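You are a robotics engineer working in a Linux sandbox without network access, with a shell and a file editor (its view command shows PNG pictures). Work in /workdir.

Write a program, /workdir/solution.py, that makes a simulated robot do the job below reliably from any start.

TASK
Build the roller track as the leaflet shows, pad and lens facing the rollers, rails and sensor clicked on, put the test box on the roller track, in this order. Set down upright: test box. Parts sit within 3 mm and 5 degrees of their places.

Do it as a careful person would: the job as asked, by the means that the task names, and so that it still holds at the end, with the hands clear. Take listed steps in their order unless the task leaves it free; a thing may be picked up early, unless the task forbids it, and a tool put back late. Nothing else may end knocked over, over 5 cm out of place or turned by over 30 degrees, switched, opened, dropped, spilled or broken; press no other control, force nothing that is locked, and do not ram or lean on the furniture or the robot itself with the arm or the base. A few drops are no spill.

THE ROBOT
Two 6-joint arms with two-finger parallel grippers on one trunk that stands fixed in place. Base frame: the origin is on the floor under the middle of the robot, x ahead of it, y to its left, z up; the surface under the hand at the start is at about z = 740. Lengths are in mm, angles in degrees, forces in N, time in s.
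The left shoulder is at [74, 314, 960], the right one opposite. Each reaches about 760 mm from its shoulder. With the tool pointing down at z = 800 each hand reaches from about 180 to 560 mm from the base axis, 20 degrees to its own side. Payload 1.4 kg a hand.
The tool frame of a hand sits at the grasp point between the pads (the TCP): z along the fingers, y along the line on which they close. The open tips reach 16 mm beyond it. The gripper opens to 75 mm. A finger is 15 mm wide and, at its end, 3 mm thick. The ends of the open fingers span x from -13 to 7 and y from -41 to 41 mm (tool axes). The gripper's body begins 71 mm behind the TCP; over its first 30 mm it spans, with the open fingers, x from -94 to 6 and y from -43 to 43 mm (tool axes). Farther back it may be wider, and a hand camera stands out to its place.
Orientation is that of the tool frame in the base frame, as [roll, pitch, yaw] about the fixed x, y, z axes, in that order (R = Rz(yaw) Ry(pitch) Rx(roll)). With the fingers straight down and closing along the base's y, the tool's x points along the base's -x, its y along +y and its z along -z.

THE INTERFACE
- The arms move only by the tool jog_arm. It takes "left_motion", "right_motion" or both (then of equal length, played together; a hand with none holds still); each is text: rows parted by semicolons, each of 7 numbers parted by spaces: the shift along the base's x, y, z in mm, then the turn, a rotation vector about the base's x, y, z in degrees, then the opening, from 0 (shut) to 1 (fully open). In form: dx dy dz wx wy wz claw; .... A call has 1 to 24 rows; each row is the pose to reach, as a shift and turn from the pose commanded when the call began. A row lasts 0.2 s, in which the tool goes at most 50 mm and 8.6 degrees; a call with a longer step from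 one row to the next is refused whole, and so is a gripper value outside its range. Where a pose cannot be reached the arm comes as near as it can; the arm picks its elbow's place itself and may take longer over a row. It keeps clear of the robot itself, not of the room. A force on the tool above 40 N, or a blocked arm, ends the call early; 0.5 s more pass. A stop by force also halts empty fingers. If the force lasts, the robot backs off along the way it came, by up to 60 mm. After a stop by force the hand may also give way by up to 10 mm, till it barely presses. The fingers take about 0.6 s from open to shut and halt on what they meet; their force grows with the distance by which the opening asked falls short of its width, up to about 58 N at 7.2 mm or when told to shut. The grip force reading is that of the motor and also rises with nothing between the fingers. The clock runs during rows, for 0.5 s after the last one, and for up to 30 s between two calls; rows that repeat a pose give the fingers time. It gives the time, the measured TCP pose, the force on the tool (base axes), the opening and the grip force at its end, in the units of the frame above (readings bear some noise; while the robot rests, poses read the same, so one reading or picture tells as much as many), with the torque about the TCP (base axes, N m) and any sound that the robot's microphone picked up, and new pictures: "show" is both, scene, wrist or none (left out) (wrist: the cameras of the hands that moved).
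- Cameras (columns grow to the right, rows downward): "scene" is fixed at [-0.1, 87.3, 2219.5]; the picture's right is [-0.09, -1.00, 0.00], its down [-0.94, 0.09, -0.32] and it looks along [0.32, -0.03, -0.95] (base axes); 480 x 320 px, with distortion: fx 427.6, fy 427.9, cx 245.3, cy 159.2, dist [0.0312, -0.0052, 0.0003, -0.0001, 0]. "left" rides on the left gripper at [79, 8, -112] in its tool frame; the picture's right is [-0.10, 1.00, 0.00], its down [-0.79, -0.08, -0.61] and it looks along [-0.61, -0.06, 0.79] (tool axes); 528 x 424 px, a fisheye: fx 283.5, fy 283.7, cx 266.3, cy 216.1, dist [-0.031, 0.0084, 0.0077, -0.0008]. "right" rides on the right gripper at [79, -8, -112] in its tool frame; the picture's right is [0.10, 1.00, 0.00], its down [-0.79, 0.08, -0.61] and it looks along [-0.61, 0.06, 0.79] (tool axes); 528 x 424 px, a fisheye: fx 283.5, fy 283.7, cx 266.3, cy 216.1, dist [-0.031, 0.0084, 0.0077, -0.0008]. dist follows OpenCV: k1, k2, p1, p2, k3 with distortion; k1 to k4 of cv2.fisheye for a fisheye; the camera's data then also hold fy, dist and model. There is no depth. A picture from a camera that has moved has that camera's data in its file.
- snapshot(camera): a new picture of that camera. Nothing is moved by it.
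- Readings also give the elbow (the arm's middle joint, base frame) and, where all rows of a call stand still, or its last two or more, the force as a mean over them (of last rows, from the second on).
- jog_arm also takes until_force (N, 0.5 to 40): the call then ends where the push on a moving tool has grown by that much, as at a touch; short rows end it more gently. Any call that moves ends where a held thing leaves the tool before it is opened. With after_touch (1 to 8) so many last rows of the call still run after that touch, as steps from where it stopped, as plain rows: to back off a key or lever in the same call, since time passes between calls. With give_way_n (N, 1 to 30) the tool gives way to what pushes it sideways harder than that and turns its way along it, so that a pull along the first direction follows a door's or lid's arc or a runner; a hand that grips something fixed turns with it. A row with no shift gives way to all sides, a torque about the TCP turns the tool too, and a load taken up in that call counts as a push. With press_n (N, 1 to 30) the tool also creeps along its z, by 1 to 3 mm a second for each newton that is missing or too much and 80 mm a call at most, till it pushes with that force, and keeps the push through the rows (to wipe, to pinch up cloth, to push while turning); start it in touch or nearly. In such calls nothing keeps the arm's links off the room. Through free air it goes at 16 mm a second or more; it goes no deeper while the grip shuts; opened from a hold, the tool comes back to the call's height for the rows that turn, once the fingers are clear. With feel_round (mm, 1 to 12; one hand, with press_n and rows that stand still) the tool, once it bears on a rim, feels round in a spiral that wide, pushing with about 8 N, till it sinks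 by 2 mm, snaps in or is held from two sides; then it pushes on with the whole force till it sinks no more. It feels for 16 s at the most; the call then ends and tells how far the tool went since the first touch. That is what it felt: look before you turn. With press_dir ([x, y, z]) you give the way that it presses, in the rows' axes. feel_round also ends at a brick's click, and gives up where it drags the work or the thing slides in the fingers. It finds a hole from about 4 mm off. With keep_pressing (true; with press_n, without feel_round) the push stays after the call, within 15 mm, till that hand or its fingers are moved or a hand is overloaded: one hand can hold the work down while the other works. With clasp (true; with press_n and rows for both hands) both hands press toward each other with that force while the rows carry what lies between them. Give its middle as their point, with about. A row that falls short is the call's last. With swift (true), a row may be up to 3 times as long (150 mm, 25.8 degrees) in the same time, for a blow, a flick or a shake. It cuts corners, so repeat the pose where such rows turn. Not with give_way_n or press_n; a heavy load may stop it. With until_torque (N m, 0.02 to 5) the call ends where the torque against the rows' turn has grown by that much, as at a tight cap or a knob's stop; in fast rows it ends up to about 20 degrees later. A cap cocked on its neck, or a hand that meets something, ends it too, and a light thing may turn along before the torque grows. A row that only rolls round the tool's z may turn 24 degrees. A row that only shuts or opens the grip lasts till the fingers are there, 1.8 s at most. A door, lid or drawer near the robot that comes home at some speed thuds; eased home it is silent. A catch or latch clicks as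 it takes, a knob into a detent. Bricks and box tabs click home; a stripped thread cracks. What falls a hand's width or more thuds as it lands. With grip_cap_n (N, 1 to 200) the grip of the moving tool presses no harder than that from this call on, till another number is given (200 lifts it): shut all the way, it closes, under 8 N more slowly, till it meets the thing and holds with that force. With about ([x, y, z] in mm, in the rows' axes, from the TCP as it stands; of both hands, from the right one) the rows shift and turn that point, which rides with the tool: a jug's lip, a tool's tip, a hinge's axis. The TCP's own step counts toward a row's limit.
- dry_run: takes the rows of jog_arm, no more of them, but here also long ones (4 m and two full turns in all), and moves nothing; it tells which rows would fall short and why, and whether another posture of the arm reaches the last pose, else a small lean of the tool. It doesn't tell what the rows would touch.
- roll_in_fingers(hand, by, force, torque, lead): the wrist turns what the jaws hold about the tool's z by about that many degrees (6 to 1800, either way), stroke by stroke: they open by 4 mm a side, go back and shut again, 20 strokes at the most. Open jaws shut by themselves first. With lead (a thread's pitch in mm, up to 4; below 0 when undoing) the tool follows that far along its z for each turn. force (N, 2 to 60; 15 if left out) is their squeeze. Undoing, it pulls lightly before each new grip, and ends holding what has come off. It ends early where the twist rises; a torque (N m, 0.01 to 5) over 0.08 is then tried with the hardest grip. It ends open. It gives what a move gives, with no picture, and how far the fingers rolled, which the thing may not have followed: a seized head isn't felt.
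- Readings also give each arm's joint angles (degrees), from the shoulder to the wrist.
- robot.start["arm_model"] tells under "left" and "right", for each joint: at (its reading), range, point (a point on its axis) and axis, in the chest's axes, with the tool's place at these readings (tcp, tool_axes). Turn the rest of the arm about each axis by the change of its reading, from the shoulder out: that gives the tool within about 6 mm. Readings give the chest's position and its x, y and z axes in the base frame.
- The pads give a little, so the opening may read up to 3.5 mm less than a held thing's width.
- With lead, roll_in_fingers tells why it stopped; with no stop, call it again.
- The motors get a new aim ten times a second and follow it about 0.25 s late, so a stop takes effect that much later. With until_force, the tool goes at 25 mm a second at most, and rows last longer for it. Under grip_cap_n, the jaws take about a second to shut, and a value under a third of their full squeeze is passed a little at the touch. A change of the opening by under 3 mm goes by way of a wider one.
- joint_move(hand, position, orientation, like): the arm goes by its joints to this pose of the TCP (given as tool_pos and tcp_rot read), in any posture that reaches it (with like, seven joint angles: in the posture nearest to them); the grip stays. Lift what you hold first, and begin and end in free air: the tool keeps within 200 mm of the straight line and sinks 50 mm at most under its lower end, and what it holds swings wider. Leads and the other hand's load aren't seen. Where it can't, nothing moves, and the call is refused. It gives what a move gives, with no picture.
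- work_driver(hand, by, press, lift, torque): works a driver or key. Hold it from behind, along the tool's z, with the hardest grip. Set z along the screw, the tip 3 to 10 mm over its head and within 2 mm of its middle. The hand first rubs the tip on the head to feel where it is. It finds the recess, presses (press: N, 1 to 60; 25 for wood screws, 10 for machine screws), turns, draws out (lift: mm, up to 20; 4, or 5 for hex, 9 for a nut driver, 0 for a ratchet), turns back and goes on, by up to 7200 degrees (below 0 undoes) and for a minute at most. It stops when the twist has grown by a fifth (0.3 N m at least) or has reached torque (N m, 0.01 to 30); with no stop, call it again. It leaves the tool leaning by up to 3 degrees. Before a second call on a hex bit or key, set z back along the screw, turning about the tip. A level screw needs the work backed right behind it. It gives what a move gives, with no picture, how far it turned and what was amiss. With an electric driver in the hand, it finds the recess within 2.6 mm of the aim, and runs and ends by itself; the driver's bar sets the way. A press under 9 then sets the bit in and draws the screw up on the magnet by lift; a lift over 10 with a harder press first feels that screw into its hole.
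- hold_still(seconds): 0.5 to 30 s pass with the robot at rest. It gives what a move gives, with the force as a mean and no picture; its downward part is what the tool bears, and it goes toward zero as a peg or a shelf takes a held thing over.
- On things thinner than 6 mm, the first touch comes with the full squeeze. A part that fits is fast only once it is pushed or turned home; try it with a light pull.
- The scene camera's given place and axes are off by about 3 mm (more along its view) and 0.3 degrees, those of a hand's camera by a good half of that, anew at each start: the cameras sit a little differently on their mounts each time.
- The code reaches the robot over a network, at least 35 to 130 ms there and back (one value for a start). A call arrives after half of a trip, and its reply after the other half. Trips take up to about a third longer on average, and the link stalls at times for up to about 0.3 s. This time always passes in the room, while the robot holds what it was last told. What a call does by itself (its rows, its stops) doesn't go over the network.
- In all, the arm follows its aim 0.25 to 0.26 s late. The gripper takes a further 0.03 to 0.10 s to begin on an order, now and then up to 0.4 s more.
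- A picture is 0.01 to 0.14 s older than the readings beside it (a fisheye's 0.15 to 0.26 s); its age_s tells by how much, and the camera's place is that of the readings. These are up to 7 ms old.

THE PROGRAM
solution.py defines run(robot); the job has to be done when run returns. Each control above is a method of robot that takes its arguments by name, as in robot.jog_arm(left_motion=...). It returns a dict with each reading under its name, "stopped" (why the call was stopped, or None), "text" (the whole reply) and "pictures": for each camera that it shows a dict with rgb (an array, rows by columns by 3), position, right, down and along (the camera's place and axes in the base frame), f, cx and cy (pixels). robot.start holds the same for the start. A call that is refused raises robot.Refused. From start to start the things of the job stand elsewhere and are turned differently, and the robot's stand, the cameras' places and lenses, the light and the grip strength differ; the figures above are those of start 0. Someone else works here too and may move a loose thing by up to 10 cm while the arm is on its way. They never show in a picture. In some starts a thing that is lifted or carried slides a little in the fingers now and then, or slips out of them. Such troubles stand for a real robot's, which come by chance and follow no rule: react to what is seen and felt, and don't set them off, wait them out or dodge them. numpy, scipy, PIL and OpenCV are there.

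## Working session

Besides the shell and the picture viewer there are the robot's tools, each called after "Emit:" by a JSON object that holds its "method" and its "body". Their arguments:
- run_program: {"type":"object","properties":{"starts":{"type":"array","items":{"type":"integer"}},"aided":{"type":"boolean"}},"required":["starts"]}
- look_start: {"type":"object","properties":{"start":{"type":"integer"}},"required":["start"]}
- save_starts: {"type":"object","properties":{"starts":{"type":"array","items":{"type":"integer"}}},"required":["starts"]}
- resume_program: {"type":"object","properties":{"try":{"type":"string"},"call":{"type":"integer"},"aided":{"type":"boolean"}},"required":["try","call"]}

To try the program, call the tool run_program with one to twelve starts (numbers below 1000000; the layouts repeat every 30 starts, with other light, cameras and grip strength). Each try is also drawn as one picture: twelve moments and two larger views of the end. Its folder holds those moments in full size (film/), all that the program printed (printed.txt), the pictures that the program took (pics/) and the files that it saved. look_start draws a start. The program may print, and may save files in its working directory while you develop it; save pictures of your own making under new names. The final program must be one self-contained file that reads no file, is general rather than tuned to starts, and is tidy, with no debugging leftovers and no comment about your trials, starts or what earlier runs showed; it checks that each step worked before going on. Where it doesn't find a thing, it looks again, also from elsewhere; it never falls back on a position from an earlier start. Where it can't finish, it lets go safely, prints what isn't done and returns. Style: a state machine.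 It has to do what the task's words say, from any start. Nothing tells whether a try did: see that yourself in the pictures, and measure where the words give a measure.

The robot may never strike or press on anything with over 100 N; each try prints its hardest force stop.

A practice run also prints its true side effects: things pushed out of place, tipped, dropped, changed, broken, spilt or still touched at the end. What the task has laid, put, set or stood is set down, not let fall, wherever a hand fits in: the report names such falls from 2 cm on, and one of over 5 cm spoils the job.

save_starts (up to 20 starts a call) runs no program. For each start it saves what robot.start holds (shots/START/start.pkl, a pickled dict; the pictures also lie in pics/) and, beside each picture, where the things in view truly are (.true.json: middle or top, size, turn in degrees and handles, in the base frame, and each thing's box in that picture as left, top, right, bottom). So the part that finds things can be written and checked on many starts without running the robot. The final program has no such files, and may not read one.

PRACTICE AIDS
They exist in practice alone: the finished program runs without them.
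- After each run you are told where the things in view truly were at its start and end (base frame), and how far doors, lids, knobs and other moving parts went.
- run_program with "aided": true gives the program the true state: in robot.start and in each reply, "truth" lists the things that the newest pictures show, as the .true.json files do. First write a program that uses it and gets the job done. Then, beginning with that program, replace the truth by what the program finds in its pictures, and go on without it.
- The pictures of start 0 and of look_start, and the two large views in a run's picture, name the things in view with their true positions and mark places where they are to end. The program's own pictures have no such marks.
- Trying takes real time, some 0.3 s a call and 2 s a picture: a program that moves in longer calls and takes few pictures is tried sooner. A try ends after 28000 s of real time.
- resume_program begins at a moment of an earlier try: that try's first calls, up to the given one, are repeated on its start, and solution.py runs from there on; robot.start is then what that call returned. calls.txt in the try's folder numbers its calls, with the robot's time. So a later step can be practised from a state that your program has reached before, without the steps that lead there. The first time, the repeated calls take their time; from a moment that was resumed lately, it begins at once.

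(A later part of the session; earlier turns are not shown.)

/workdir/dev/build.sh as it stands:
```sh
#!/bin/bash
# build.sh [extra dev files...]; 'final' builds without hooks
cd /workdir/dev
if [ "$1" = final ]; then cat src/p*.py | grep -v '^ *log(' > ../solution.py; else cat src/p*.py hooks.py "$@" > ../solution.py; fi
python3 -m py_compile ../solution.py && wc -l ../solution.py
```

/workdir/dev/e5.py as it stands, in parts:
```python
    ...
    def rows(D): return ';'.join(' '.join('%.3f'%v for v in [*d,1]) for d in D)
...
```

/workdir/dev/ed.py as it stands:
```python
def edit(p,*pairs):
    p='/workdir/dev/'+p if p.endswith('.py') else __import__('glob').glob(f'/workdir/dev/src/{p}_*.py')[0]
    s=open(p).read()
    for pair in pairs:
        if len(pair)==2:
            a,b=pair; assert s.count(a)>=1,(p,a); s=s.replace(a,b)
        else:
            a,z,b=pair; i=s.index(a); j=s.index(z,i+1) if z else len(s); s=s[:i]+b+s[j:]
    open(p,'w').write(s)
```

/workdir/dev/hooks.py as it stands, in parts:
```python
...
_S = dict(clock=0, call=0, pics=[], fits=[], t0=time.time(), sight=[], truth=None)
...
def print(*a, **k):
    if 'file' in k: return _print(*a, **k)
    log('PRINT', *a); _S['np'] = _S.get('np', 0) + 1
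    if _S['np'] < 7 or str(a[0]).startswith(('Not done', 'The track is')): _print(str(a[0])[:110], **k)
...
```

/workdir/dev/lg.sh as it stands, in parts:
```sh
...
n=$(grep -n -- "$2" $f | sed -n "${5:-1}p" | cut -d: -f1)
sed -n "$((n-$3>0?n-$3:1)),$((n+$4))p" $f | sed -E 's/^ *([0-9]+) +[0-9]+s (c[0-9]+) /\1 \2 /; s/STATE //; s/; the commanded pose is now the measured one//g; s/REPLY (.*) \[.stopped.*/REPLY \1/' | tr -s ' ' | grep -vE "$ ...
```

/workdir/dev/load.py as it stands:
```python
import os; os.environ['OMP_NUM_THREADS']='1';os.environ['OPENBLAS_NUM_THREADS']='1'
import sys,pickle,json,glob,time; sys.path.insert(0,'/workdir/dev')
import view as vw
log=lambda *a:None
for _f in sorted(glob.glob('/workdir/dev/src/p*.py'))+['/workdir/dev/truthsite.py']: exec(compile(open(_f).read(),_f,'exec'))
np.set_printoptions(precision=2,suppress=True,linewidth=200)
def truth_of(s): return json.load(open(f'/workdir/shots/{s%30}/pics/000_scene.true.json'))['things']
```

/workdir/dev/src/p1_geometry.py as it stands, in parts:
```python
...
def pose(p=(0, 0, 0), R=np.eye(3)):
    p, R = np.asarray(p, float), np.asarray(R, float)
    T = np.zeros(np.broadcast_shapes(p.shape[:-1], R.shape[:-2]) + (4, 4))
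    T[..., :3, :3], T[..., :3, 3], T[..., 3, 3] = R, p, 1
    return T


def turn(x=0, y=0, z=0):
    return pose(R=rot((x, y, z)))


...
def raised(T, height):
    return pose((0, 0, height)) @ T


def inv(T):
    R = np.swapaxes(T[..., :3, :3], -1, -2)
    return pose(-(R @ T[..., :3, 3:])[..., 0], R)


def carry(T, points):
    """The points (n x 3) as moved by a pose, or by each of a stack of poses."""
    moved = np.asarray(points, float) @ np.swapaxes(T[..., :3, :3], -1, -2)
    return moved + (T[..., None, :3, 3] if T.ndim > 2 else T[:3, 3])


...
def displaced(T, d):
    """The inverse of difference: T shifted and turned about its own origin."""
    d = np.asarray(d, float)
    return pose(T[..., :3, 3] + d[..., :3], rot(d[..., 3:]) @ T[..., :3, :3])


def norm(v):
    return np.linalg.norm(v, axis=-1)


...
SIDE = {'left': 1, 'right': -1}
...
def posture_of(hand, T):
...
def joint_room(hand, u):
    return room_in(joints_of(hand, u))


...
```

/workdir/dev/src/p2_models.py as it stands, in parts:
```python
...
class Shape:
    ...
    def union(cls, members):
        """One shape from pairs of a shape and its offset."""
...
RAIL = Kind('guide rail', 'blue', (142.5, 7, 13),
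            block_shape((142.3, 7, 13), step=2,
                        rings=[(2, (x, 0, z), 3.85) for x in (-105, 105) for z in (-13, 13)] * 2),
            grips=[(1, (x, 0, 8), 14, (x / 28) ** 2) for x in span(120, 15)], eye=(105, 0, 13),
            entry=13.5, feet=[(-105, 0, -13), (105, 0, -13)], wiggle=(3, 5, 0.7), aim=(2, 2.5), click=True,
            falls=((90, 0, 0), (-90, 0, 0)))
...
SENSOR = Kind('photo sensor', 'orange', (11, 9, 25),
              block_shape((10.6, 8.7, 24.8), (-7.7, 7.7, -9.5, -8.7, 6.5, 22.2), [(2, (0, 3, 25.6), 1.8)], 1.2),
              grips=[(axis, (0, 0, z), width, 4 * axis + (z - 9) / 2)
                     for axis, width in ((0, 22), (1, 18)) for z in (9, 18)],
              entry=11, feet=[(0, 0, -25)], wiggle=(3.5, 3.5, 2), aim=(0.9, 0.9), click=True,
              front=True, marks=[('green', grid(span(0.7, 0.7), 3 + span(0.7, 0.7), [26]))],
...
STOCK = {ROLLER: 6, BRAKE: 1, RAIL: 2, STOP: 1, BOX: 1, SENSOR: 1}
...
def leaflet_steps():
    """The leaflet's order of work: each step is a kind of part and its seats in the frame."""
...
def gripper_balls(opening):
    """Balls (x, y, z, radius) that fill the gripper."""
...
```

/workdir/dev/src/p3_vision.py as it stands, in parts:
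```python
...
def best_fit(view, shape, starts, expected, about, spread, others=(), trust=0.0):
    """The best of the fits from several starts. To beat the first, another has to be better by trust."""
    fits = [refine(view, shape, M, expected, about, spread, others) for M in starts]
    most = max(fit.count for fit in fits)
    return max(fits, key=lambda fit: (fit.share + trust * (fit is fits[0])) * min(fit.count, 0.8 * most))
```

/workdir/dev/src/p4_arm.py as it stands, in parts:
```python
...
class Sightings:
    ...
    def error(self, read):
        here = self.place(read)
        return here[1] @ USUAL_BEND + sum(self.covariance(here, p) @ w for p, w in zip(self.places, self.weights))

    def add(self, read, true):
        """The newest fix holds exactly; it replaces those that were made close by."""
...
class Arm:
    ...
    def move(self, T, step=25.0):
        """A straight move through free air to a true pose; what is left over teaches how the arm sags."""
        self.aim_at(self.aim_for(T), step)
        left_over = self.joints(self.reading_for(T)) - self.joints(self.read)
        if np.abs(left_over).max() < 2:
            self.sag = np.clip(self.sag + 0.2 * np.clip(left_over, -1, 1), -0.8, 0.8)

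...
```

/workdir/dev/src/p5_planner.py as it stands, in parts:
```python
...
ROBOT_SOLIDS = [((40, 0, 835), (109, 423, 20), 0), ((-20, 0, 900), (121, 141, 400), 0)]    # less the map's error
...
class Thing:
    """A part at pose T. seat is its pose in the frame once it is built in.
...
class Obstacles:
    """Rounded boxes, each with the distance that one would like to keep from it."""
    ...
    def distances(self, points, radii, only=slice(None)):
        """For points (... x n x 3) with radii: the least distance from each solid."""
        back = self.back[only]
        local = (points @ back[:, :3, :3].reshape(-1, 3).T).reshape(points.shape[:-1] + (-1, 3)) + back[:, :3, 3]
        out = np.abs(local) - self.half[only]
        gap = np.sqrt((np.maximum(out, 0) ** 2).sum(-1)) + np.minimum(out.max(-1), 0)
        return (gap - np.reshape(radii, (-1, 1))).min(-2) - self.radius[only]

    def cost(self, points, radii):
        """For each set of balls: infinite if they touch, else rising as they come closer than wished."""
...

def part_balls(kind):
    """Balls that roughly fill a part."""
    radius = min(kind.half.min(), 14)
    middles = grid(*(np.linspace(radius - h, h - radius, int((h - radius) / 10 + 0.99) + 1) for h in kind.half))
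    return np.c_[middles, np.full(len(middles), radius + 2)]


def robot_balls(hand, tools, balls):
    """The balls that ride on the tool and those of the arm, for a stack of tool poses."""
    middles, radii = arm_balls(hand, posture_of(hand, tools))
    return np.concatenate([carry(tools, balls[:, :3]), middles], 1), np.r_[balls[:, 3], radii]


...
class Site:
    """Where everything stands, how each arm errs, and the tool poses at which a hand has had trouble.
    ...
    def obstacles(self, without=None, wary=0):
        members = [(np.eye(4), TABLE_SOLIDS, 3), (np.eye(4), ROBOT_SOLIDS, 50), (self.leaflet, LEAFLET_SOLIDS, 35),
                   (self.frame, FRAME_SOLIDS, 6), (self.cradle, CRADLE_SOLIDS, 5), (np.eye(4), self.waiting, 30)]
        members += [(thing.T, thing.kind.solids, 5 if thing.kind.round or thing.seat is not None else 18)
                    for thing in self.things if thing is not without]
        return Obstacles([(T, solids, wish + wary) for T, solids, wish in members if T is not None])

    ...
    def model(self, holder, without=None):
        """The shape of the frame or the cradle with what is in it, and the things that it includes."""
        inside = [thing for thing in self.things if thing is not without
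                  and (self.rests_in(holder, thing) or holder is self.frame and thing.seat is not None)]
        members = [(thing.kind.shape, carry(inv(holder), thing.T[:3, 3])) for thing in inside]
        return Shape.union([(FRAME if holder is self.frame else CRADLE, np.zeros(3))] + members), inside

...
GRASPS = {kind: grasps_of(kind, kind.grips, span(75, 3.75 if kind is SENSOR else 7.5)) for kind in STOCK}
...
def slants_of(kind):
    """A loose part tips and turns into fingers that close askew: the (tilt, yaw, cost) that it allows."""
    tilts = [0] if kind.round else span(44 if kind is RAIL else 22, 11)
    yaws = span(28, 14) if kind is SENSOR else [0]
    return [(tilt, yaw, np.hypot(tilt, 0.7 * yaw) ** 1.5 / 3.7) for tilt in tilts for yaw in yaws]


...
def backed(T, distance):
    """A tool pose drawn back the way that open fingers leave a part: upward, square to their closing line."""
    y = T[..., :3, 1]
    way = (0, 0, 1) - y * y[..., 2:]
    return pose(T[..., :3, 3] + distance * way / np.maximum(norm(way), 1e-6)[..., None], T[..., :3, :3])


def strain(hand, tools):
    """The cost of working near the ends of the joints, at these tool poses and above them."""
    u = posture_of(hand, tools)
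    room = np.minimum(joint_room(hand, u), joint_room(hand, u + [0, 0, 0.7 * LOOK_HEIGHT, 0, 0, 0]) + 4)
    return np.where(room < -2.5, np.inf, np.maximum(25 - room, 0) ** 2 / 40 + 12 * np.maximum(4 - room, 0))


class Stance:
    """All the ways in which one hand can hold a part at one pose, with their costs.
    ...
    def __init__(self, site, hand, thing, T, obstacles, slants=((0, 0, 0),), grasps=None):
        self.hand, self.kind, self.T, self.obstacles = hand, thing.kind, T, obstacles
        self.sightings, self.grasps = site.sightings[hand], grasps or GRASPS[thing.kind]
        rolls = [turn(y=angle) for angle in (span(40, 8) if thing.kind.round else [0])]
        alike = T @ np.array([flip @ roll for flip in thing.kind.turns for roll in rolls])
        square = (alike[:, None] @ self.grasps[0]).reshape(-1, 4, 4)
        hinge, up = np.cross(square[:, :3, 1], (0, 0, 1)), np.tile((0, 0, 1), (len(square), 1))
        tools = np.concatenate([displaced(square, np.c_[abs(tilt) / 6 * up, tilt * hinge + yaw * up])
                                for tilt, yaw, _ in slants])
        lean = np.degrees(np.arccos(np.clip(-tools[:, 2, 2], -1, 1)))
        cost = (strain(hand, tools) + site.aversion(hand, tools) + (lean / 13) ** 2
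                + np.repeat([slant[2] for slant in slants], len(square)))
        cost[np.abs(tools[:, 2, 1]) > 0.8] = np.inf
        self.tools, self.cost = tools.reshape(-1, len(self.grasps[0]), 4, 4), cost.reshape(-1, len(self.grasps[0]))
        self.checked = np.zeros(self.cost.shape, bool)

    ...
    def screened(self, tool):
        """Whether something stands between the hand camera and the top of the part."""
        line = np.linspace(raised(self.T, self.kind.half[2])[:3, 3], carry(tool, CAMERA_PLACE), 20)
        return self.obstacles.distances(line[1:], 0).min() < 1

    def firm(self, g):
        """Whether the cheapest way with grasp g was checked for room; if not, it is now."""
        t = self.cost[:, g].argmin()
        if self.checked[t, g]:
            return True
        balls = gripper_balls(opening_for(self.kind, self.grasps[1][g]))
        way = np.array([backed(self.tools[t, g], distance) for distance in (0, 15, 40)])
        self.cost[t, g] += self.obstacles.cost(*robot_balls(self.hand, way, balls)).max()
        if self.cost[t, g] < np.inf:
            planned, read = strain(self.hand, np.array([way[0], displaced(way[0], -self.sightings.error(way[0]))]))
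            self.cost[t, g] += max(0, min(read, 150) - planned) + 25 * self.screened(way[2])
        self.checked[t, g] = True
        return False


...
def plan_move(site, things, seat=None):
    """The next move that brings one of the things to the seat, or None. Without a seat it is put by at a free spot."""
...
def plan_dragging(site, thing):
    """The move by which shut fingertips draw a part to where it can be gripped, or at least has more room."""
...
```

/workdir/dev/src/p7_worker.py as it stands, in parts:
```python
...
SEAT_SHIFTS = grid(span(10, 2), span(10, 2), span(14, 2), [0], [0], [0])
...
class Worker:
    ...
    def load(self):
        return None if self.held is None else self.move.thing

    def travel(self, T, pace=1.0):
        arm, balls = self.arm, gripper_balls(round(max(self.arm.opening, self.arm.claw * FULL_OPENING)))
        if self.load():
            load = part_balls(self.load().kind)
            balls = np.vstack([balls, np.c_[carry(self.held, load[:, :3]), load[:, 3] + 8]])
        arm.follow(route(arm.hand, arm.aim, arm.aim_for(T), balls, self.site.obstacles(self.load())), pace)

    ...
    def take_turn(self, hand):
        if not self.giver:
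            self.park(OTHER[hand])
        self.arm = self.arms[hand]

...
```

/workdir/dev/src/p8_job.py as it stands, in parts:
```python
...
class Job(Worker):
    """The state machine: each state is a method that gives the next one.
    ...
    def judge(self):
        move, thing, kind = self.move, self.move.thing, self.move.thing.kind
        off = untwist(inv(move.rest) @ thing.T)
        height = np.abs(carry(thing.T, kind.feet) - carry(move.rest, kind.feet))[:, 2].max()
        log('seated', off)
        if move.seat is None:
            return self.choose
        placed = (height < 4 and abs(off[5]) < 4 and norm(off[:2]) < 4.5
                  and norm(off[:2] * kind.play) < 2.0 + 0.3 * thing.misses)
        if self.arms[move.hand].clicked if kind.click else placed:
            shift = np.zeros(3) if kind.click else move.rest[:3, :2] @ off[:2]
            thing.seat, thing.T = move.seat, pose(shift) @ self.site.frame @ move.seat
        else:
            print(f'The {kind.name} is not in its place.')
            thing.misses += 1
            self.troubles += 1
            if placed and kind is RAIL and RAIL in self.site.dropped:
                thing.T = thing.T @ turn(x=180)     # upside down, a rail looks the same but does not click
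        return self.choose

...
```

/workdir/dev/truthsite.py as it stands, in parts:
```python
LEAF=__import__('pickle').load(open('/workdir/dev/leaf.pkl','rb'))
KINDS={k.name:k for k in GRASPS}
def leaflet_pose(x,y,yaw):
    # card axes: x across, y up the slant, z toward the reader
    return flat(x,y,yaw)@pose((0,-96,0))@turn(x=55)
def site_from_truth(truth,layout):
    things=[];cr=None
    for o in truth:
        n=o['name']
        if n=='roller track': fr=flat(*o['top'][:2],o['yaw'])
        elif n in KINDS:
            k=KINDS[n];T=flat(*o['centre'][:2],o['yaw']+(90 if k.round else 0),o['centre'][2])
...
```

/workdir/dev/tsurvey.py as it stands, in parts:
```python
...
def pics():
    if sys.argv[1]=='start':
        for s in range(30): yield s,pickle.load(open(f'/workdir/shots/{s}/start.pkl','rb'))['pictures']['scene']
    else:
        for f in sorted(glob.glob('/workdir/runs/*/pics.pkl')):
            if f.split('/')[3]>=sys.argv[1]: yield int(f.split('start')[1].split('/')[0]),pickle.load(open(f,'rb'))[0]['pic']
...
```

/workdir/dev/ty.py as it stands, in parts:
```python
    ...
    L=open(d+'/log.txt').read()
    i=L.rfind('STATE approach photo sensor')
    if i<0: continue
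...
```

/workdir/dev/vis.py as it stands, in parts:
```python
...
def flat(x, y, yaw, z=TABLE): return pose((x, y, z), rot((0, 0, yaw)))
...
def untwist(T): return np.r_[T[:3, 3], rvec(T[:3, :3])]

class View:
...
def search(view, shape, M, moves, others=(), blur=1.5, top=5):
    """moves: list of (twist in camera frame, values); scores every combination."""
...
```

```bash
cd /workdir/dev && ls /workdir/runs/*/pics.pkl | wc -l; df -h /workdir | tail -1; cat > /tmp/y2.py <<'E'
from load import *
from multiprocessing import Pool
def vw_of(p):
    v=View(p['pic'],p['grey']); v.T=p['T']; v.free=np.unpackbits(p['free'])[:v.free.size].reshape(v.free.shape); return v
K={k.name:k for k in STOCK}
def one(f):
  try:
    P=pickle.load(open(f,'rb'))
    ps=[p for p in P if p['step']=='verify' and 'state' in p and p['state']['things'][p['state']['target']][0]=='photo sensor' and p['state']['things'][p['state']['target']][1][2,3]>810]
    if not ps: return
    p=ps[-1]
    st=p['state']; s=Site(); s.frame=st['frame']; s.cradle=st['cradle']; s.things=[Thing(K[n],T,seat) for n,T,seat in st['things']]
    th=s.things[st['target']]; v=vw_of(p); shape,_=s.model(s.frame,th); others=[(shape,inv(v.T)@s.frame)]
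    e=inv(v.T)@th.T
    g=best_fit(v,SENSOR.shape,[e]+search(v,SENSOR.shape,e,e,SEAT_SHIFTS,others,2),e,e,(3,4,3,2,2,12),others,trust=.2)
    # would a turn be noticed? start from a pose that is 7 degrees off
    back=[untwist(inv(e@turn(z=a))@best_fit(v,SENSOR.shape,[e@turn(z=a)],e@turn(z=a),e@turn(z=a),(3,4,3,2,2,12),others).M)[5]-untwist(inv(e)@g.M)[5] for a in (6,-6)]
    way=v.T[:3,3]-th.T[:3,3]
    tr=[t['yaw']+90 for q in P[-1:]+[p] for t in (q.get('truth') or []) if t['name']=='photo sensor'][:1]
    return '%s %s yaw %.1f sh %.2f n%d el %.0f see %.1f %.1f'%(f.split('/')[3].replace('start',''),tr,untwist(inv(e)@g.M)[5],g.share,g.count,np.degrees(np.arcsin(way[2]/norm(way))),*back)
  except Exception as e: return f+' '+repr(e)[:60]
for r in Pool(4).map(one,sorted(glob.glob('/workdir/runs/*/pics.pkl'))):
    if r and not r.startswith(('038','039')): print(r)
E
PYTHONPATH=.:$PYTHONPATH python3 /tmp/y2.py
```

```text
57
/dev/vda        252G  3.8G   78G   5% /
/workdir/runs/010_start12/pics.pkl KeyError('step')
/workdir/runs/010_start3/pics.pkl KeyError('step')
/workdir/runs/010_start8/pics.pkl KeyError('step')
/workdir/runs/011_start12/pics.pkl KeyError('step')
/workdir/runs/011_start20/pics.pkl KeyError('step')
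/workdir/runs/011_start22/pics.pkl KeyError('step')
/workdir/runs/011_start28/pics.pkl KeyError('step')
/workdir/runs/011_start3/pics.pkl KeyError('step')
/workdir/runs/011_start8/pics.pkl KeyError('step')
/workdir/runs/012_start22/pics.pkl KeyError('step')
/workdir/runs/012_start24/pics.pkl KeyError('step')
/workdir/runs/012_start3/pics.pkl KeyError('step')
/workdir/runs/012_start4/pics.pkl KeyError('step')
/workdir/runs/012_start8/pics.pkl KeyError('step')
/workdir/runs/013_start22/pics.pkl KeyError('step')
/workdir/runs/013_start8/pics.pkl KeyError('step')
035_216 [1.0] yaw 1.0 sh 0.81 n256 el 50 see -5.9 4.6
035_217 [0.0] yaw 1.4 sh 0.83 n249 el 47 see -5.9 5.8
035_218 [0.0] yaw -0.2 sh 0.82 n259 el 51 see -5.4 5.8
037_123456 [0.0] yaw -0.0 sh 0.83 n261 el 53 see -5.9 5.3
037_216 [0.0] yaw -0.7 sh 0.84 n292 el 52 see -5.9 6.0
```

```bash
cd /workdir/dev && cat > /tmp/y3.py <<'E'
from load import *
np.set_printoptions(precision=0,suppress=True,linewidth=200)
P=pickle.load(open('/workdir/runs/037_start333329/pics.pkl','rb'))
O=Obstacles([(np.eye(4),ROBOT_SOLIDS,50)])
for i,p in enumerate(P):
    for hand,T,aim,a0,op,text in p.get('dry',[]):
        b=gripper_balls(round(op)); 
        out=[]
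        for X in (T,aim):
            m,r=robot_balls(hand,X[None],b); d=np.array([O.distances(m[0,k:k+1],r[k:k+1]) for k in range(len(r))])
            n=len(b)
            out.append([d[s].min(0) for s in (slice(0,n-19),slice(n-19,n-7),slice(n-7,n-4),slice(n-4,n),slice(n,n+1),slice(n+1,None))])
        print(i,hand,T[:3,3],aim[:3,3],'OK' if 'short' not in text else 'NO','plan',*out[0],'aim',*out[1]); 
        if 'short' in text: print('    ',text[:300].replace('\n',' '))
E
PYTHONPATH=.:$PYTHONPATH python3 /tmp/y3.py; sed -n 500,567p src/p5_planner.py
```

```text
5 left [241. 144. 761.] [239. 130. 757.] OK plan [ 53. 101.] [44. 92.] [ 71. 119.] [ 50. 121.] [129. 161.] [134.  38.] aim [49. 96.] [37. 85.] [ 61. 107.] [ 46. 113.] [116. 146.] [124.  29.]
12 left [176. 155. 765.] [173. 143. 757.] NO plan [ 5. 51.] [ 5. 54.] [33. 81.] [ 44. 109.] [112. 149.] [128.  45.] aim [-2. 46.] [-4. 44.] [23. 71.] [ 42. 100.] [ 99. 135.] [117.  35.]
     left hand would fall short: row 1 (row 1: the arm would meet the robot's body; short by 41.0 mm and 1.0 degrees; no clear posture reaches the last pose from here; it does with the tool turned by [1.0, 30.0, -5.0] degrees about the base axes)
13 left [175. 202. 765.] [174. 191. 756.] NO plan [ 4. 52.] [ 4. 52.] [31. 80.] [ 50. 121.] [108. 149.] [126.  54.] aim [-3. 45.] [-6. 42.] [23. 71.] [ 47. 112.] [ 96. 137.] [115.  46.]
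     left hand would fall short: row 1 (row 1: the arm would meet the robot's body; short by 43.0 mm and 0.0 degrees; no clear posture reaches the last pose from here; it does with the tool turned by [2.0, 30.0, -1.0] degrees about the base axes)
16 left [205. 227. 763.] [204. 214. 756.] NO plan [21. 72.] [14. 62.] [39. 91.] [ 65. 132.] [107. 146.] [123.  54.] aim [16. 63.] [ 5. 53.] [31. 80.] [ 59. 121.] [ 93. 132.] [112.  44.]
     left hand would fall short: row 1 (row 1: the arm would meet the robot's body; short by 16.0 mm and 0.0 degrees; no clear posture reaches the last pose from here; it does with the tool turned by [2.0, 15.0, 2.0] degrees about the base axes)
17 left [202. 150. 763.] [199. 141. 759.] OK plan [20. 71.] [15. 68.] [ 39. 104.] [59. 99.] [117. 160.] [121.  80.] aim [16. 65.] [10. 61.] [34. 96.] [46. 85.] [109. 149.] [112.  74.]
def plan_rescue(site, thing):
    """The next move that helps a part that has toppled or leans back on its foot, or None."""
    up = thing.T[2, 2]
    return (up > 0.5 and plan_move(site, [thing]) or up < -0.5 and plan_tipping(site, thing)
            or abs(up) < 0.9 and (plan_standing if thing.kind is SENSOR else plan_offering)(site, thing)
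            or plan_dragging(site, thing))


def parking(hand, eye):
    """A pose beside the robot in which the arm hides the least of the table from a camera at eye."""
    side, table = SIDE[hand], grid(range(200, 700, 40), span(560, 40), [TABLE + 30])
    tools = tool_of(hand, grid(side * np.arange(75, 136, 15), [280], [206], [0], [0], [0]))
    middles, radii = robot_balls(hand, tools, gripper_balls(FULL_OPENING)[-12:])
    rays = (table - eye) / norm(table - eye)[:, None]
    hidden = (norm(np.cross((middles - eye)[:, :, None], rays)) < radii[:, None] + 15).any(1).sum(1)
    return tools[np.argmin(hidden + 2 * np.arange(len(tools)))]


def viewpoint(site, point, distance, hands=tuple(SIDE), unlike=(), length=(0, 0, 0), faces=()):
    """The hand and the tool pose from which a hand camera has a free view of a point.

    The view is steep, or slants onto one of the faces (outward normals). It differs from the rays in unlike,
    and has the length across the picture.
    """
    options, obstacles, trunk = [], site.obstacles(wary=30), Obstacles([(np.eye(4), ROBOT_SOLIDS, 1)])
    wished = -np.array(faces or [(0, 0, 0)]) - (0, 0, 1.2)
    for hand, stretch in product(hands, (1, 1.3, 1.7)):
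        toward = point - shoulder(hand)
        azimuth, rolls = np.degrees(np.arctan2(toward[1], toward[0])), span(40 * bool(faces), 20)
        R = tool_of(hand, grid([azimuth], [0], [0], range(-30, 76, 15), rolls, span(100, 20)))[:, :3, :3]
        rays = R @ GAZE
        eyes = point - stretch * distance * rays
        tools = pose(eyes - R @ MOUNT[hand][:3, 3], R)
        u = posture_of(hand, tools)
        room, lines = joint_room(hand, u), np.linspace(point + np.outer((-1, 0, 1), length), eyes[:, None], 12, axis=2)
        costs = (60 * (stretch - (rays @ wished.T / norm(wished)).max(1))
                 + 20 * (trunk.distances(lines, 15).min(-1) < 0).sum(1)
                 + sum(30 * np.exp(-(norm(rays - ray) / 0.3) ** 2) for ray in unlike) + np.abs(R[..., 0] @ length) / 10
                 + np.maximum(20 - room, 0) ** 2 / 10 + np.abs(u[:, 5]) / 50 + site.aversion(hand, tools)
                 + np.maximum(200 - norm(eyes - shoulder(hand)), 0) / 4
                 + obstacles.cost(*robot_balls(hand, tools, gripper_balls(FULL_OPENING))))
        options += [(costs[i], hand, tools[i]) for i in np.flatnonzero((room > 3) & (costs < np.inf))]
    if not options:
        raise Trouble('there is no place to look from')
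    return min(options, key=lambda option: option[0])[1:]


def route(hand, start, end, balls, obstacles):
    """A path between two tool poses, as a function of the fraction: arched as much as it takes to stay clear."""
    u0, u1 = posture_of(hand, start), posture_of(hand, end)

    def joints(s, arch):
        bulge = np.sin(np.pi * s[:, None]).clip(0) ** 0.8 * [0, *arch, 0, 0, 0]
        return joints_of(hand, u0 + s[:, None] * (u1 - u0) + bulge)

    def rating(arch):
        q = joints(np.linspace(0, 1, 25), arch)
        room = obstacles.distances(*robot_balls(hand, tool_at(hand, within_limits(q)), balls))
        wished = np.minimum(np.maximum(obstacles.wish + 10, 22), np.minimum(room[0], room[-1]) - 2)
        return min((room - wished).min(), room_in(q[1:-1]).min() - 1, 0)

    ratings = {}
    for arch in sorted(map(tuple, grid([0, -50, 40, -110], [0, 25, 55, 100, 160])), key=norm):
        ratings[arch] = rating(arch)
        if ratings[arch] == 0:
            break
    arch = max(ratings, key=ratings.get)
    return lambda s: tool_at(hand, within_limits(joints(s, arch)))
```

```bash
cd /workdir/dev && cat > drytest.py <<'E'

def _go(self):
    rng = np.random.default_rng(_S['start']); O = Obstacles([(np.eye(4), ROBOT_SOLIDS, 50)]); out = []
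    self.site.frame = flat(655, 0, -90)
    for hand in SIDE:
        for y in (200, 120):
            self.take_turn(hand); arm = self.arm; arm.claw = 34 / 75
            def options(x):
                thing = Thing(RAIL, flat(x, SIDE[hand] * y, 90 + rng.uniform(-15, 15), 753))
                st = Stance(self.site, hand, thing, thing.T, O, slants_of(RAIL))
                return st.tools[st.cost < 120]
            for flip in (1, -1):
                T = options(215); T = T[T[:, 1, 0] * flip > 0]
                if not len(T): continue
                T0 = T[np.argmin(norm(T[:, :2, 3] - (215, SIDE[hand] * y)) + 200 * T[:, 2, 2])]
                try: self.travel(raised(T0, 150))
                except Trouble: continue
                n = 0
                for _ in range(400):
                    if _ % 10 == 0: T = options(rng.uniform(160, 215)); T = T[T[:, 1, 0] * flip > 0]
                    if not len(T): continue
                    X = T[rng.integers(len(T))]
                    gap = O.distances(*robot_balls(hand, X[None], gripper_balls(34))).min()
                    if not -8 < gap < 22 or joint_room(hand, posture_of(hand, X[None])).min() < 0: continue
                    text = self.robot.dry_run(**{f'{hand}_motion': arm.rows(np.array([backed(X, 75), X]))})['text']
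                    out.append((hand, X, text)); n += 1
                    if n >= 45: break
    pickle.dump(out, open('dry.pkl', 'wb'))
Job.run = _go
E
./build.sh drytest.py
```

```text
2624 ../solution.py
```

Emit:
{"method": "run_program", "body": {"starts": [36002], "aided": true}}

```text
start 36002: the program ran to its end; ended at 84 s after 373 calls; force stops 0; side effects: none; picture: runs/040_start36002/film.png
truly, at the start (base frame, mm): track roller middle [375.0, 442.0, 766.0], turned 173.0 degrees; track roller middle [417.0, 437.0, 766.0], turned 173.0 degrees; track roller middle [500.0, 427.0, 766.0], turned 173.0 degrees; track roller middle [542.0, 422.0, 766.0], turned 173.0 degrees; track roller middle [584.0, 417.0, 766.0], turned 173.0 degrees; brake roller middle [458.0, 432.0, 766.0], turned 173.0 degrees; track roller middle [625.0, 412.0, 766.0], turned 173.0 degrees; end stop middle [754.0, -204.0, 771.0], turned -119.0 degrees; guide rail middle [347.0, 89.0, 753.0], turned -95.0 degrees; guide rail middle [437.0, 109.0, 753.0], turned -89.0 degrees; photo sensor middle [548.0, -211.0, 765.0], turned 97.0 degrees; test box middle [416.0, -203.0, 775.0], turned -104.0 degrees; roller track top [555.0, 109.0, 796.0], turned -90.0 degrees; roller cradle middle [499.0, 427.0, 754.0], turned -97.0 degrees
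truly, at the end (base frame, mm): track roller middle [375.0, 442.0, 766.0], turned 173.0 degrees; track roller middle [417.0, 437.0, 766.0], turned 173.0 degrees; track roller middle [500.0, 427.0, 766.0], turned 173.0 degrees; track roller middle [542.0, 422.0, 766.0], turned 173.0 degrees; track roller middle [584.0, 417.0, 766.0], turned 173.0 degrees; brake roller middle [458.0, 432.0, 766.0], turned 173.0 degrees; track roller middle [625.0, 412.0, 766.0], turned 173.0 degrees; end stop middle [754.0, -204.0, 771.0], turned -119.0 degrees; guide rail middle [347.0, 89.0, 753.0], turned -95.0 degrees; guide rail middle [437.0, 109.0, 753.0], turned -89.0 degrees; photo sensor middle [548.0, -211.0, 765.0], turned 97.0 degrees; test box middle [416.0, -203.0, 775.0], turned -104.0 degrees; roller track top [555.0, 109.0, 796.0], turned -90.0 degrees
```

```bash
cd /workdir/dev && cat > /tmp/y4.py <<'E'
from load import *
import re,collections
np.set_printoptions(precision=0,suppress=True,linewidth=200)
D=pickle.load(open('/workdir/runs/040_start36002/dry.pkl','rb'))
print(len(D),collections.Counter(tuple(re.findall(r'\((row \d: [^;]*);',t)) for _,_,t in D))
O=Obstacles([(np.eye(4),ROBOT_SOLIDS,50)]); b=gripper_balls(34); n=len(b); F=[];Y=[]
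for hand,X,text in D:
    way=np.array([backed(X,d) for d in range(0,76,15)])
    m,r=robot_balls(hand,way,b); d=np.array([O.distances(m[:,k:k+1],r[k:k+1]).min(0) for k in range(len(r))])
    F.append(np.concatenate([d[s].min(0) for s in (slice(0,n-19),slice(n-19,n-7),slice(n-7,n-4),slice(n-4,n),slice(n,n+1),slice(n+1,None))])); Y.append('meet' in text)
F=np.array(F);Y=np.array(Y); names=[a+b for a in ('fing','body','big','cam','wrist','fore') for b in ('/beam','/trunk')]
for k,nm in enumerate(names):
    s=F.argmin(1)==k
    if s.any():
        print(nm,' '.join('%d:%d/%d'%(lo,Y[q].sum(),q.sum()) for lo in range(-12,24,3) for q in [s&(F[:,k]>=lo-100*(lo==-12))&(F[:,k]<lo+3)] if q.any()))
print('min gap accepted',dict(zip(names,F[~Y].min(0).round())))
E
PYTHONPATH=.:$PYTHONPATH python3 /tmp/y4.py
```

```text
360 Counter({("row 2: the arm would meet the robot's body",): 189, (): 112, ("row 1: the arm would meet the robot's body",): 57, ('row 1: joint 4 at its end (1 is at the shoulder)',): 2})
fing/beam -9:3/3 -6:5/5 -3:5/5 0:4/4 3:8/8 6:5/5 9:3/3 12:12/12 15:6/13 18:1/9 21:0/7
body/beam -12:33/33 -9:12/12 -6:27/27 -3:27/28 0:21/21 3:22/22 6:19/20 9:8/17 12:5/20 15:1/20 18:0/22 21:0/9
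cam/beam 0:3/3 3:4/4 6:1/1 9:1/2 15:0/2 18:0/1
fore/trunk -12:8/10 -9:0/1 -6:2/2 -3:0/1 3:0/2 6:0/1 9:0/3 15:0/2
min gap accepted {'fing/beam': np.float64(9.0), 'fing/trunk': np.float64(37.0), 'body/beam': np.float64(-1.0), 'body/trunk': np.float64(29.0), 'big/beam': np.float64(21.0), 'big/trunk': np.float64(66.0), 'cam/beam': np.float64(11.0), 'cam/trunk': np.float64(65.0), 'wrist/beam': np.float64(59.0), 'wrist/trunk': np.float64(98.0), 'fore/beam': np.float64(57.0), 'fore/trunk': np.float64(-16.0)}
```

```bash
cd /workdir/dev && W=150 ./st.sh 037_333329; grep -E "c(8[0-9]|9[0-9]|7[0-9]) p1[2-7]" /workdir/runs/037_start333329/log.txt | grep -v DRY | sed -E 's/^ *([0-9]+) +[0-9]+s (c[0-9]+) /\2 /; s/STATE //' | tr -s ' ' | cut -c1-110 | head -40; sed -n 476,500p src/p5_planner.py; cat /workdir/runs/036_start333329/printed.txt
```

```text
51s p4 approach guide rail left seat [247.4 114.8 753.] [472.4 110.8 811.]
113s p10 heard: snap']
123s p11 approach guide rail left seat [175.4 125.8 753.] [338.4 110.8 811.]
134s p12 approach guide rail left seat [175.7 125.3 753.] [338.4 110.8 811.]
144s p13 approach guide rail left seat [175. 127.1 753.] [338.4 110.8 811.]
153s p14 approach guide rail left seat [201.5 77. 753.] [338.4 110.8 811.]
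160s p15 approach guide rail left seat [206.3 176.5 753.] [338.4 110.8 811.]
167s p16 approach guide rail left seat [203.7 181.7 753.] [338.4 110.8 811.]
220s p21 heard: snap']
228s p22 PRINT Not done: track roller, track roller, track roller, track roller, track roller, track roller, brake roller, end stop, photo sensor, tes
c70 p16 choose
c70 p16 approach guide rail left seat [203.7 181.7 753. ] [338.4 110.8 811. ] tool [-0.2 -0.1 -1. ] [-0. 0.1 -
c73 p17 colour 0.7 [-2. -4.] 1
c73 p17 fit n744 0.80 of 446 [-1.2 -1.7 -0.7 -0.3 0.4 0.1]
c73 p17 fit n744 0.81 of 446 [ 0.8 2.3 -0.7 -0.3 0.4 -0.5]
c73 p17 colour blue 0.97 568
c73 p17 grasp
        chains += [(3 * crowding, list(pair)) for pair in pairs]
    return cheapest(chains)[0]


def plan_dragging(site, thing):
    """The move by which shut fingertips draw a part to where it can be gripped, or at least has more room."""
    kind, obstacles, balls, chains = thing.kind, site.obstacles(without=thing), part_balls(thing.kind), []
    axis = np.abs(thing.T[2, :3]).argmax()
    top = np.eye(3)[axis] * np.sign(thing.T[2, axis]) * kind.half
    along, yaw, lean = grid(span(kind.half.max() - 30, 40), range(0, 360, 30), span(45, 15)).T[..., None]
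    tips = pose(carry(thing.T, top + along * kind.length), rot(yaw * (0, 0, 1)) @ rot(lean * (0, 1, 0)) @ DOWN)
    touches = inv(thing.T) @ tips @ inv(SHUT_TIPS), np.zeros(len(tips)), np.abs(along[:, 0]) / 8
    moves_to = moves_from(site, thing, touches)
    for yaw, distance in grid(range(0, 360, 30), [30, 60, 100, 150]):
        way = pose(np.outer(np.linspace(0, distance, 12), rot((0, 0, yaw))[0])) @ thing.T
        room = obstacles.distances(carry(way, balls[:, :3]), balls[:, 3], slice(1, None)).min(1)
        if room.min() > min(room[0], 3) - 2 and site.bears(carry(way[-1], balls[:, :3])):
            moves, hope = moves_to(way[-1]), min(room[-1], 50) - norm(way[-1, :3, 3] - HANDY) / 4
            pairs = product(moves, pickings(site, thing, way[-1], obstacles))
            chains += [(distance / 15, list(pair)) for pair in pairs]
            chains += [(RISK - hope, [move]) for move in moves]
    return cheapest(chains)[0]


def plan_rescue(site, thing):
The test box is not in its place.
The track is built and the test box is on it.
```

```bash
cd /workdir/dev && cat > /tmp/e.py <<'E'
from ed import edit
edit('p5',("""            planned, read = strain(self.hand, np.array([way[0], displaced(way[0], -self.sightings.error(way[0]))]))
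            self.cost[t, g] += max(0, min(read, 150) - planned) + 25 * self.screened(way[2])
""","""            aims = displaced(way, -self.sightings.error(way[0]))
            planned, aimed = strain(self.hand, np.array([way[0], aims[0]]))
            lack = max(0, BODY_MARGIN - BODY.distances(carry(aims, balls[:, :3]), balls[:, 3]).min())
            self.cost[t, g] += max(0, min(aimed, 150) - planned) + 25 * self.screened(way[2]) + self.caution * lack ** 2
"""),
("""        self.sightings, self.grasps = site.sightings[hand], grasps or GRASPS[thing.kind]
""","""        self.sightings, self.grasps = site.sightings[hand], grasps or GRASPS[thing.kind]
        self.caution = 0.3 * (1 + len(site.shunned[hand]))
"""),
("""def part_balls(kind):""","""BODY = Obstacles([(np.eye(4), ROBOT_SOLIDS, 1)])
BODY_MARGIN = 17.0      # the controller does not let the gripper be aimed much nearer to the body than this


def part_balls(kind):"""),
("""    options, obstacles, trunk = [], site.obstacles(wary=30), Obstacles([(np.eye(4), ROBOT_SOLIDS, 1)])
""","""    options, obstacles = [], site.obstacles(wary=30)
"""),("trunk.distances(lines","BODY.distances(lines"))
E
PYTHONPATH=.:$PYTHONPATH python3 /tmp/e.py; grep -n "def displaced" -A8 src/p1_geometry.py
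cat > /tmp/y5.py <<'E'
from load import *
from multiprocessing import Pool
np.set_printoptions(precision=1,suppress=True,linewidth=200)
import load
P=pickle.load(open('/workdir/runs/037_start333329/pics.pkl','rb')); K={k.name:k for k in STOCK}
def trial(a):
    dx,margin=a; load.BODY_MARGIN=margin
    st=P[13]['state']; s=Site(); s.frame=st['frame']; s.cradle=st['cradle']; s.leaflet=st['leaflet']; s.things=[Thing(K[n],T,seat) for n,T,seat in st['things']]
    for p in P[:14]:
        if 'T0' in p: s.sightings[p['cam']].add(p['read'],p['T']@inv(p['mount']))
    th=s.things[st['target']]; th.T=pose((dx,0,0))@th.T; seat=leaflet_steps()[2][1][1]; out=[]; t0=time.time()
    for n in range(40):
        m=plan_move(s,[th],seat) or plan_dragging(s,th)
        if m is None: out.append('NONE'); break
        T=th.T@m.pick; aim=displaced(T,-s.sightings[m.hand].error(T)); b=gripper_balls(round(m.opening)); way=carry(np.array([backed(aim,d) for d in range(0,76,15)]),b[:,:3])
        gf=BODY.distances(way[:,:-19],b[:-19,3]).min(); gb=BODY.distances(way[:,-19:],b[-19:,3]).min()
        out.append('%s%s%s f%.0f b%.0f tilt%.0f'%(m.hand[0],'' if m.width else ' DRAG','' if m.seat is not None else ' via',gf,gb,np.degrees(np.arcsin(T[2,1]))))
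        if not m.width or gf>16 and gb>11: break
        s.shunned[m.hand].append(T)
    return 'dx %d margin %d: %d plans %.0fs %s'%(dx,margin,len(out),time.time()-t0,out if len(out)<5 else out[:2]+['...']+out[-2:])
for r in Pool(4).map(trial,[(dx,m) for dx in (25,10,0,-8,-16) for m in (-99,17)],1): print(r)
E
PYTHONPATH=.:$PYTHONPATH python3 /tmp/y5.py
```

```text
96:def displaced(T, d):
97-    """The inverse of difference: T shifted and turned about its own origin."""
98-    d = np.asarray(d, float)
99-    return pose(T[..., :3, 3] + d[..., :3], rot(d[..., 3:]) @ T[..., :3, :3])
100-
101-
102-def norm(v):
103-    return np.linalg.norm(v, axis=-1)
104-
dx 25 margin -99: 3 plans 11s ['l f15 b7 tilt-11', 'l f16 b7 tilt-11', 'l f19 b12 tilt-11']
dx 25 margin 17: 1 plans 3s ['l f23 b20 tilt-22']
dx 10 margin -99: 6 plans 30s ['l f11 b9 tilt-22', 'l f11 b7 tilt-22', '...', 'l f10 b8 tilt-22', 'l f16 b14 tilt-22']
dx 10 margin 17: 2 plans 11s ['l f14 b12 tilt-22', 'l f18 b19 tilt-33']
dx 0 margin -99: 7 plans 42s ['l f1 b-1 tilt-22', 'l f1 b-3 tilt-22', '...', 'l f6 b4 tilt-22', 'r f18 b27 tilt33']
dx 0 margin 17: 2 plans 13s ['l f14 b16 tilt-33', 'r f18 b27 tilt33']
dx -8 margin -99: 39 plans 234s ['l f0 b1 tilt-33', 'l f3 b3 tilt-33', '...', 'l f-4 b-2 tilt-33', 'l f17 b23 tilt-44']
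dx -8 margin 17: 9 plans 72s ['l f15 b22 tilt-44', 'r f16 b34 tilt44', '...', 'l f15 b21 tilt-44', 'l f19 b25 tilt-44']
dx -16 margin -99: 40 plans 223s ['l f3 b8 tilt-44', 'r f8 b26 tilt44', '...', 'l f8 b15 tilt-44', 'r f8 b23 tilt44']
dx -16 margin 17: 40 plans 227s ['l f9 b15 tilt-44', 'r f8 b26 tilt44', '...', 'r via f9 b23 tilt44', 'r f9 b24 tilt44']
```

```bash
cd /workdir/dev && cat > /tmp/e.py <<'E'
from ed import edit
edit('p5',("0.3 * (1 + len(site.shunned[hand]))","0.4 + 0.15 * len(site.shunned[hand]) ** 2"))
edit('p8',("""        if self.arms[move.hand].clicked if kind.click else placed:
""","""        square = abs(off[5]) < 3.2 + 0.3 * thing.misses     # the sensor also clicks on askew, and then stays so
        if self.arms[move.hand].clicked and (square or kind is RAIL) if kind.click else placed:
"""))
E
PYTHONPATH=.:$PYTHONPATH python3 /tmp/e.py; sed -i 's/for dx in (25,10,0,-8,-16) for m in (-99,17)/for dx in (0,-8,-16,-24) for m in (17,)/' /tmp/y5.py; PYTHONPATH=.:$PYTHONPATH python3 /tmp/y5.py
```

```text
dx 0 margin 17: 2 plans 11s ['l f14 b16 tilt-33', 'r f18 b27 tilt33']
dx -8 margin 17: 9 plans 44s ['l f15 b22 tilt-44', 'r f16 b34 tilt44', '...', 'l f15 b21 tilt-44', 'l f19 b25 tilt-44']
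dx -16 margin 17: 20 plans 90s ['l f9 b15 tilt-44', 'r f8 b26 tilt44', '...', 'l f11 b17 tilt-44', 'l DRAG via f8 b36 tilt0']
dx -24 margin 17: 1 plans 10s ['l DRAG via f0 b34 tilt0']
```

```bash
cd /workdir/runs && grep -E "grip is|left the|leaves|slip" */printed.txt | sed 's/_start/_/; s/\/printed.txt//' | cut -c1-120 | awk '!s[$0]++' | tail -50
```

```text
014_0:grasp: the grip is 0.3 mm wide, not 18
014_3:grasp: the right arm stopped: stopped in row 5 (right hand): the held thing left the tool; the commanded pose is n
014_4:grasp: the grip is 0.2 mm wide, not 14
017_37:grasp: the grip is 0.2 mm wide, not 18
019_70:grasp: the grip is 0.2 mm wide, not 14
019_70:grasp: the grip is 0.0 mm wide, not 14
019_70:grasp: the grip is 0.0 mm wide, not 18
019_82:grasp: the grip is 0.1 mm wide, not 14
019_82:grasp: the right arm stopped: stopped in row 5 (right hand): the held thing left the tool; the commanded pose 
022_89:bring: the left arm stopped: stopped in row 9 (left hand): the held thing left the tool; the commanded pose is
023_119:grasp: the grip is 59.2 mm wide, not 55
023_119:grasp: the grip is 58.9 mm wide, not 55
023_30003:grasp: the grip is 0.1 mm wide, not 14
023_30011:grasp: the grip is 13.5 mm wide, not 26
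025_122:grasp: the grip is 0.0 mm wide, not 14
025_123:grasp: the grip is 0.0 mm wide, not 14
025_128:bring: the right arm stopped: stopped in row 6 (right hand): the held thing left the tool; the commanded pose 
025_129:grasp: the grip is 0.0 mm wide, not 14
028_134:grasp: the grip is 0.1 mm wide, not 14
028_135:bring: the right arm stopped: stopped in row 13 (right hand): the held thing left the tool; the commanded pose
028_135:offer: the right arm stopped: stopped in row 6 (right hand): the held thing left the tool; the commanded pose 
029_30035:grasp: the grip is 0.0 mm wide, not 26
029_30035:grasp: the grip is 0.0 mm wide, not 14
029_30041:grasp: the grip is 0.0 mm wide, not 14
030_30038:grasp: the grip is 7.7 mm wide, not 18
032_31030:grasp: the grip is 0.0 mm wide, not 14
034_217:bring: the grip is 0.2 mm wide, not 18
034_223:grasp: the right arm stopped: stopped in row 5 (right hand): the held thing left the tool; the commanded pose is
035_217:grasp: the right arm stopped: stopped in row 5 (right hand): the held thing left the tool; the commanded pose 
035_218:grasp: the grip is 0.3 mm wide, not 14
036_77734:grasp: the grip is 0.0 mm wide, not 18
036_77734:grasp: the right arm stopped: stopped in row 5 (right hand): the held thing left the tool; the commanded pose 
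```

```bash
cd /workdir/dev && cat > /tmp/e.py <<'E'
from ed import edit
edit('p8',("""        square = abs(off[5]) < 3.2 + 0.3 * thing.misses     # the sensor also clicks on askew, and then stays so
        if self.arms[move.hand].clicked and (square or kind is RAIL) if kind.click else placed:
""","""        askew = kind is SENSOR and abs(off[5]) > 3.4 + 0.2 * thing.misses     # it stays as it was when it clicked
        if (self.arms[move.hand].clicked and not askew) if kind.click else placed:
"""))
E
PYTHONPATH=.:$PYTHONPATH python3 /tmp/e.py; cat > /tmp/y6.py <<'E'
from load import *
import collections
from multiprocessing import Pool
def one(f):
    P=pickle.load(open(f,'rb')); seen=set(); allt=set()
    for p in P:
        for t in p.get('truth') or []:
            if 'tilt' in t: allt.add(t['tilt'])
            if 'centre' in t and (t['name'],round(t['centre'][2])) in [('guide rail',z) for z in (810,811,812)]+[('photo sensor',z) for z in (822,823,824)]+[('end stop',z) for z in (798,799,800)]+[('test box',z) for z in (830,831,832)]:
                seen.add((t['name'],t.get('tilt')))
    return seen,allt
R=Pool(4).map(one,sorted(glob.glob('/workdir/runs/*/pics.pkl')))
print(sorted(collections.Counter(x for s,_ in R for x in s).items(),key=str)); print(sorted(set().union(*[a for _,a in R]))[:20])
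E
PYTHONPATH=.:$PYTHONPATH python3 /tmp/y6.py
cd /workdir/runs; python3 - <<'E'
import glob,re,numpy as np,collections
# planned cant at which rails clicked, and the cant measured afterwards
rows=[]
for f in sorted(glob.glob('0[2-3]*/log.txt')):
    kind=None;state=None;snap=None
    for l in open(f):
        m=re.search(r'STATE (\w+)',l)
        if m: state=m[1]
        if 'STATE approach' in l: kind='rail' if 'guide rail' in l and ' seat ' in l else None; snap=None; pressed=False
        if 'snap' in l: snap=state
        if 'seated' in l and kind and snap:
            v=np.array(re.findall(r'-?\d+\.\d*',l.split('seated')[1]),float); rows.append((f[:-8],snap,v[3]))
print(len(rows),collections.Counter(r[1] for r in rows)); print([r for r in rows if abs(r[2])>2])
E
```

```text
[(('end stop', 0), 3), (('end stop', 1), 3), (('guide rail', 0), 14), (('guide rail', 1), 4), (('guide rail', 131), 1), (('guide rail', 180), 1), (('photo sensor', 0), 15), (('photo sensor', 1), 6), (('test box', 0), 3), (('test box', 1), 3)]
[0, 1, 2, 3, 4, 5, 6, 7, 42, 44, 45, 46, 47, 48, 50, 56, 57, 84, 88, 89]
108 Counter({'click_home': 101, 'press_home': 7})
[('025_start122', 'press_home', np.float64(2.2)), ('025_start130', 'press_home', np.float64(-2.8)), ('032_start31030', 'press_home', np.float64(2.8))]
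```

```bash
cd /workdir/runs; ls 025_start122 025_start130 032_start31030 | tr '\n' ' '; for r in 025_start122 025_start130 032_start31030; do echo; echo == $r; grep -E "STATE (approach|press_home|release)|press |seated|snap" $r/log.txt | grep -B2 -A6 "STATE press_home" | sed -E 's/^ *([0-9]+) +[0-9]+s (c[0-9]+) /\2 /; s/STATE //' | tr -s ' ' | cut -c1-170 | head -9; done; grep -l "STATE press_home" 0[2-3]*/log.txt
```

```text
025_start122: calls.txt film.png log.txt printed.txt solution.py  025_start130: calls.txt film.png log.txt printed.txt solution.py  032_start31030: calls.txt film.png log.txt printed.txt solution.py 
== 025_start122
c249 p59 approach guide rail left seat [434.3 113.4 753. ] [616.6 115.7 810.7] tool [ 0.1 -0.8 -0.6] [ 0.1 -0.8 -0.6] grasp [30. 0. 8.] [-0.8 0. -0.6]
c272 p65 release
c275 p65 press_home
c283 p67 REPLY None ['heard: snap']
c283 p67 press 4 [ 1.8 0.5 2.6 0.1 -0.4 0.2]
c289 p68 seated [ 1.3 1.8 -0.2 2.2 0.3 0.3]
c289 p68 approach guide rail left seat [350.4 95.5 753. ] [485.3 115.1 811. ] tool [-0. -0.1 -1. ] [ 0. -0.1 -1. ] grasp [-30. 0. 8.] [ 0.1 0. -1. ]
c310 p73 REPLY None ['heard: snap']
c310 p73 release

== 025_start130
c244 p60 approach guide rail left seat [370.5 89.2 753. ] [571.6 117.1 811. ] tool [-0. -0.4 -0.9] [ 0.1 -0.4 -0.9] grasp [45. 0. 8.] [-0.4 0. -0.9]
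c264 p65 release
c267 p65 press_home
c275 p67 REPLY None ['heard: snap']
c275 p67 press 4 [-2.9 4.1 0.3 0.4 0.6 0.4]
c281 p68 seated [ 0.2 -0.1 0.4 -2.8 0.1 -0. ]
c281 p68 approach guide rail left seat [305.5 -5.8 753. ] [438.5 117.3 811. ] tool [ 0. 0.1 -1. ] [ 0. 0.1 -1. ] grasp [30. 0. 8.] [ 0.1 0. -1. ]
c302 p73 REPLY None ['heard: snap']
c302 p73 release

== 032_start31030
c248 p57 approach guide rail left seat [505.2 62.3 807.5] [570.2 106.7 811. ] tool [-0. -0.4 -0.9] [ 0.1 -0.4 -0.9] grasp [-30. 0. 8.] [ 0.4 0. -0.9]
c272 p63 release
c275 p63 press_home
c283 p65 REPLY None ['heard: snap']
c283 p65 press 4 [-4.4 1.4 -2.5 0.3 1.3 -0.1]
c288 p66 seated [-0.4 0.1 1.1 2.8 -0.8 -0.2]
c288 p66 approach guide rail left seat [369.1 76.6 753. ] [437.1 106.6 811. ] tool [ 0. 0. -1.] [ 0. 0. -1.] grasp [-30. 0. 8.] [ 0. 0. -1.]
c304 p69 approach guide rail right seat [368.4 85.9 753. ] [437.1 106.6 811. ] tool [ 0. 0.4 -0.9] [-0. 0.4 -0.9] grasp [-45. 0. 8.] [ 0.4 0. -0.9]
c334 p76 REPLY None ['heard: snap']
023_start30000/log.txt
023_start30022/log.txt
025_start122/log.txt
025_start123/log.txt
025_start130/log.txt
028_start136/log.txt
028_start152/log.txt
032_start30050/log.txt
032_start31020/log.txt
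032_start31022/log.txt
032_start31030/log.txt
```

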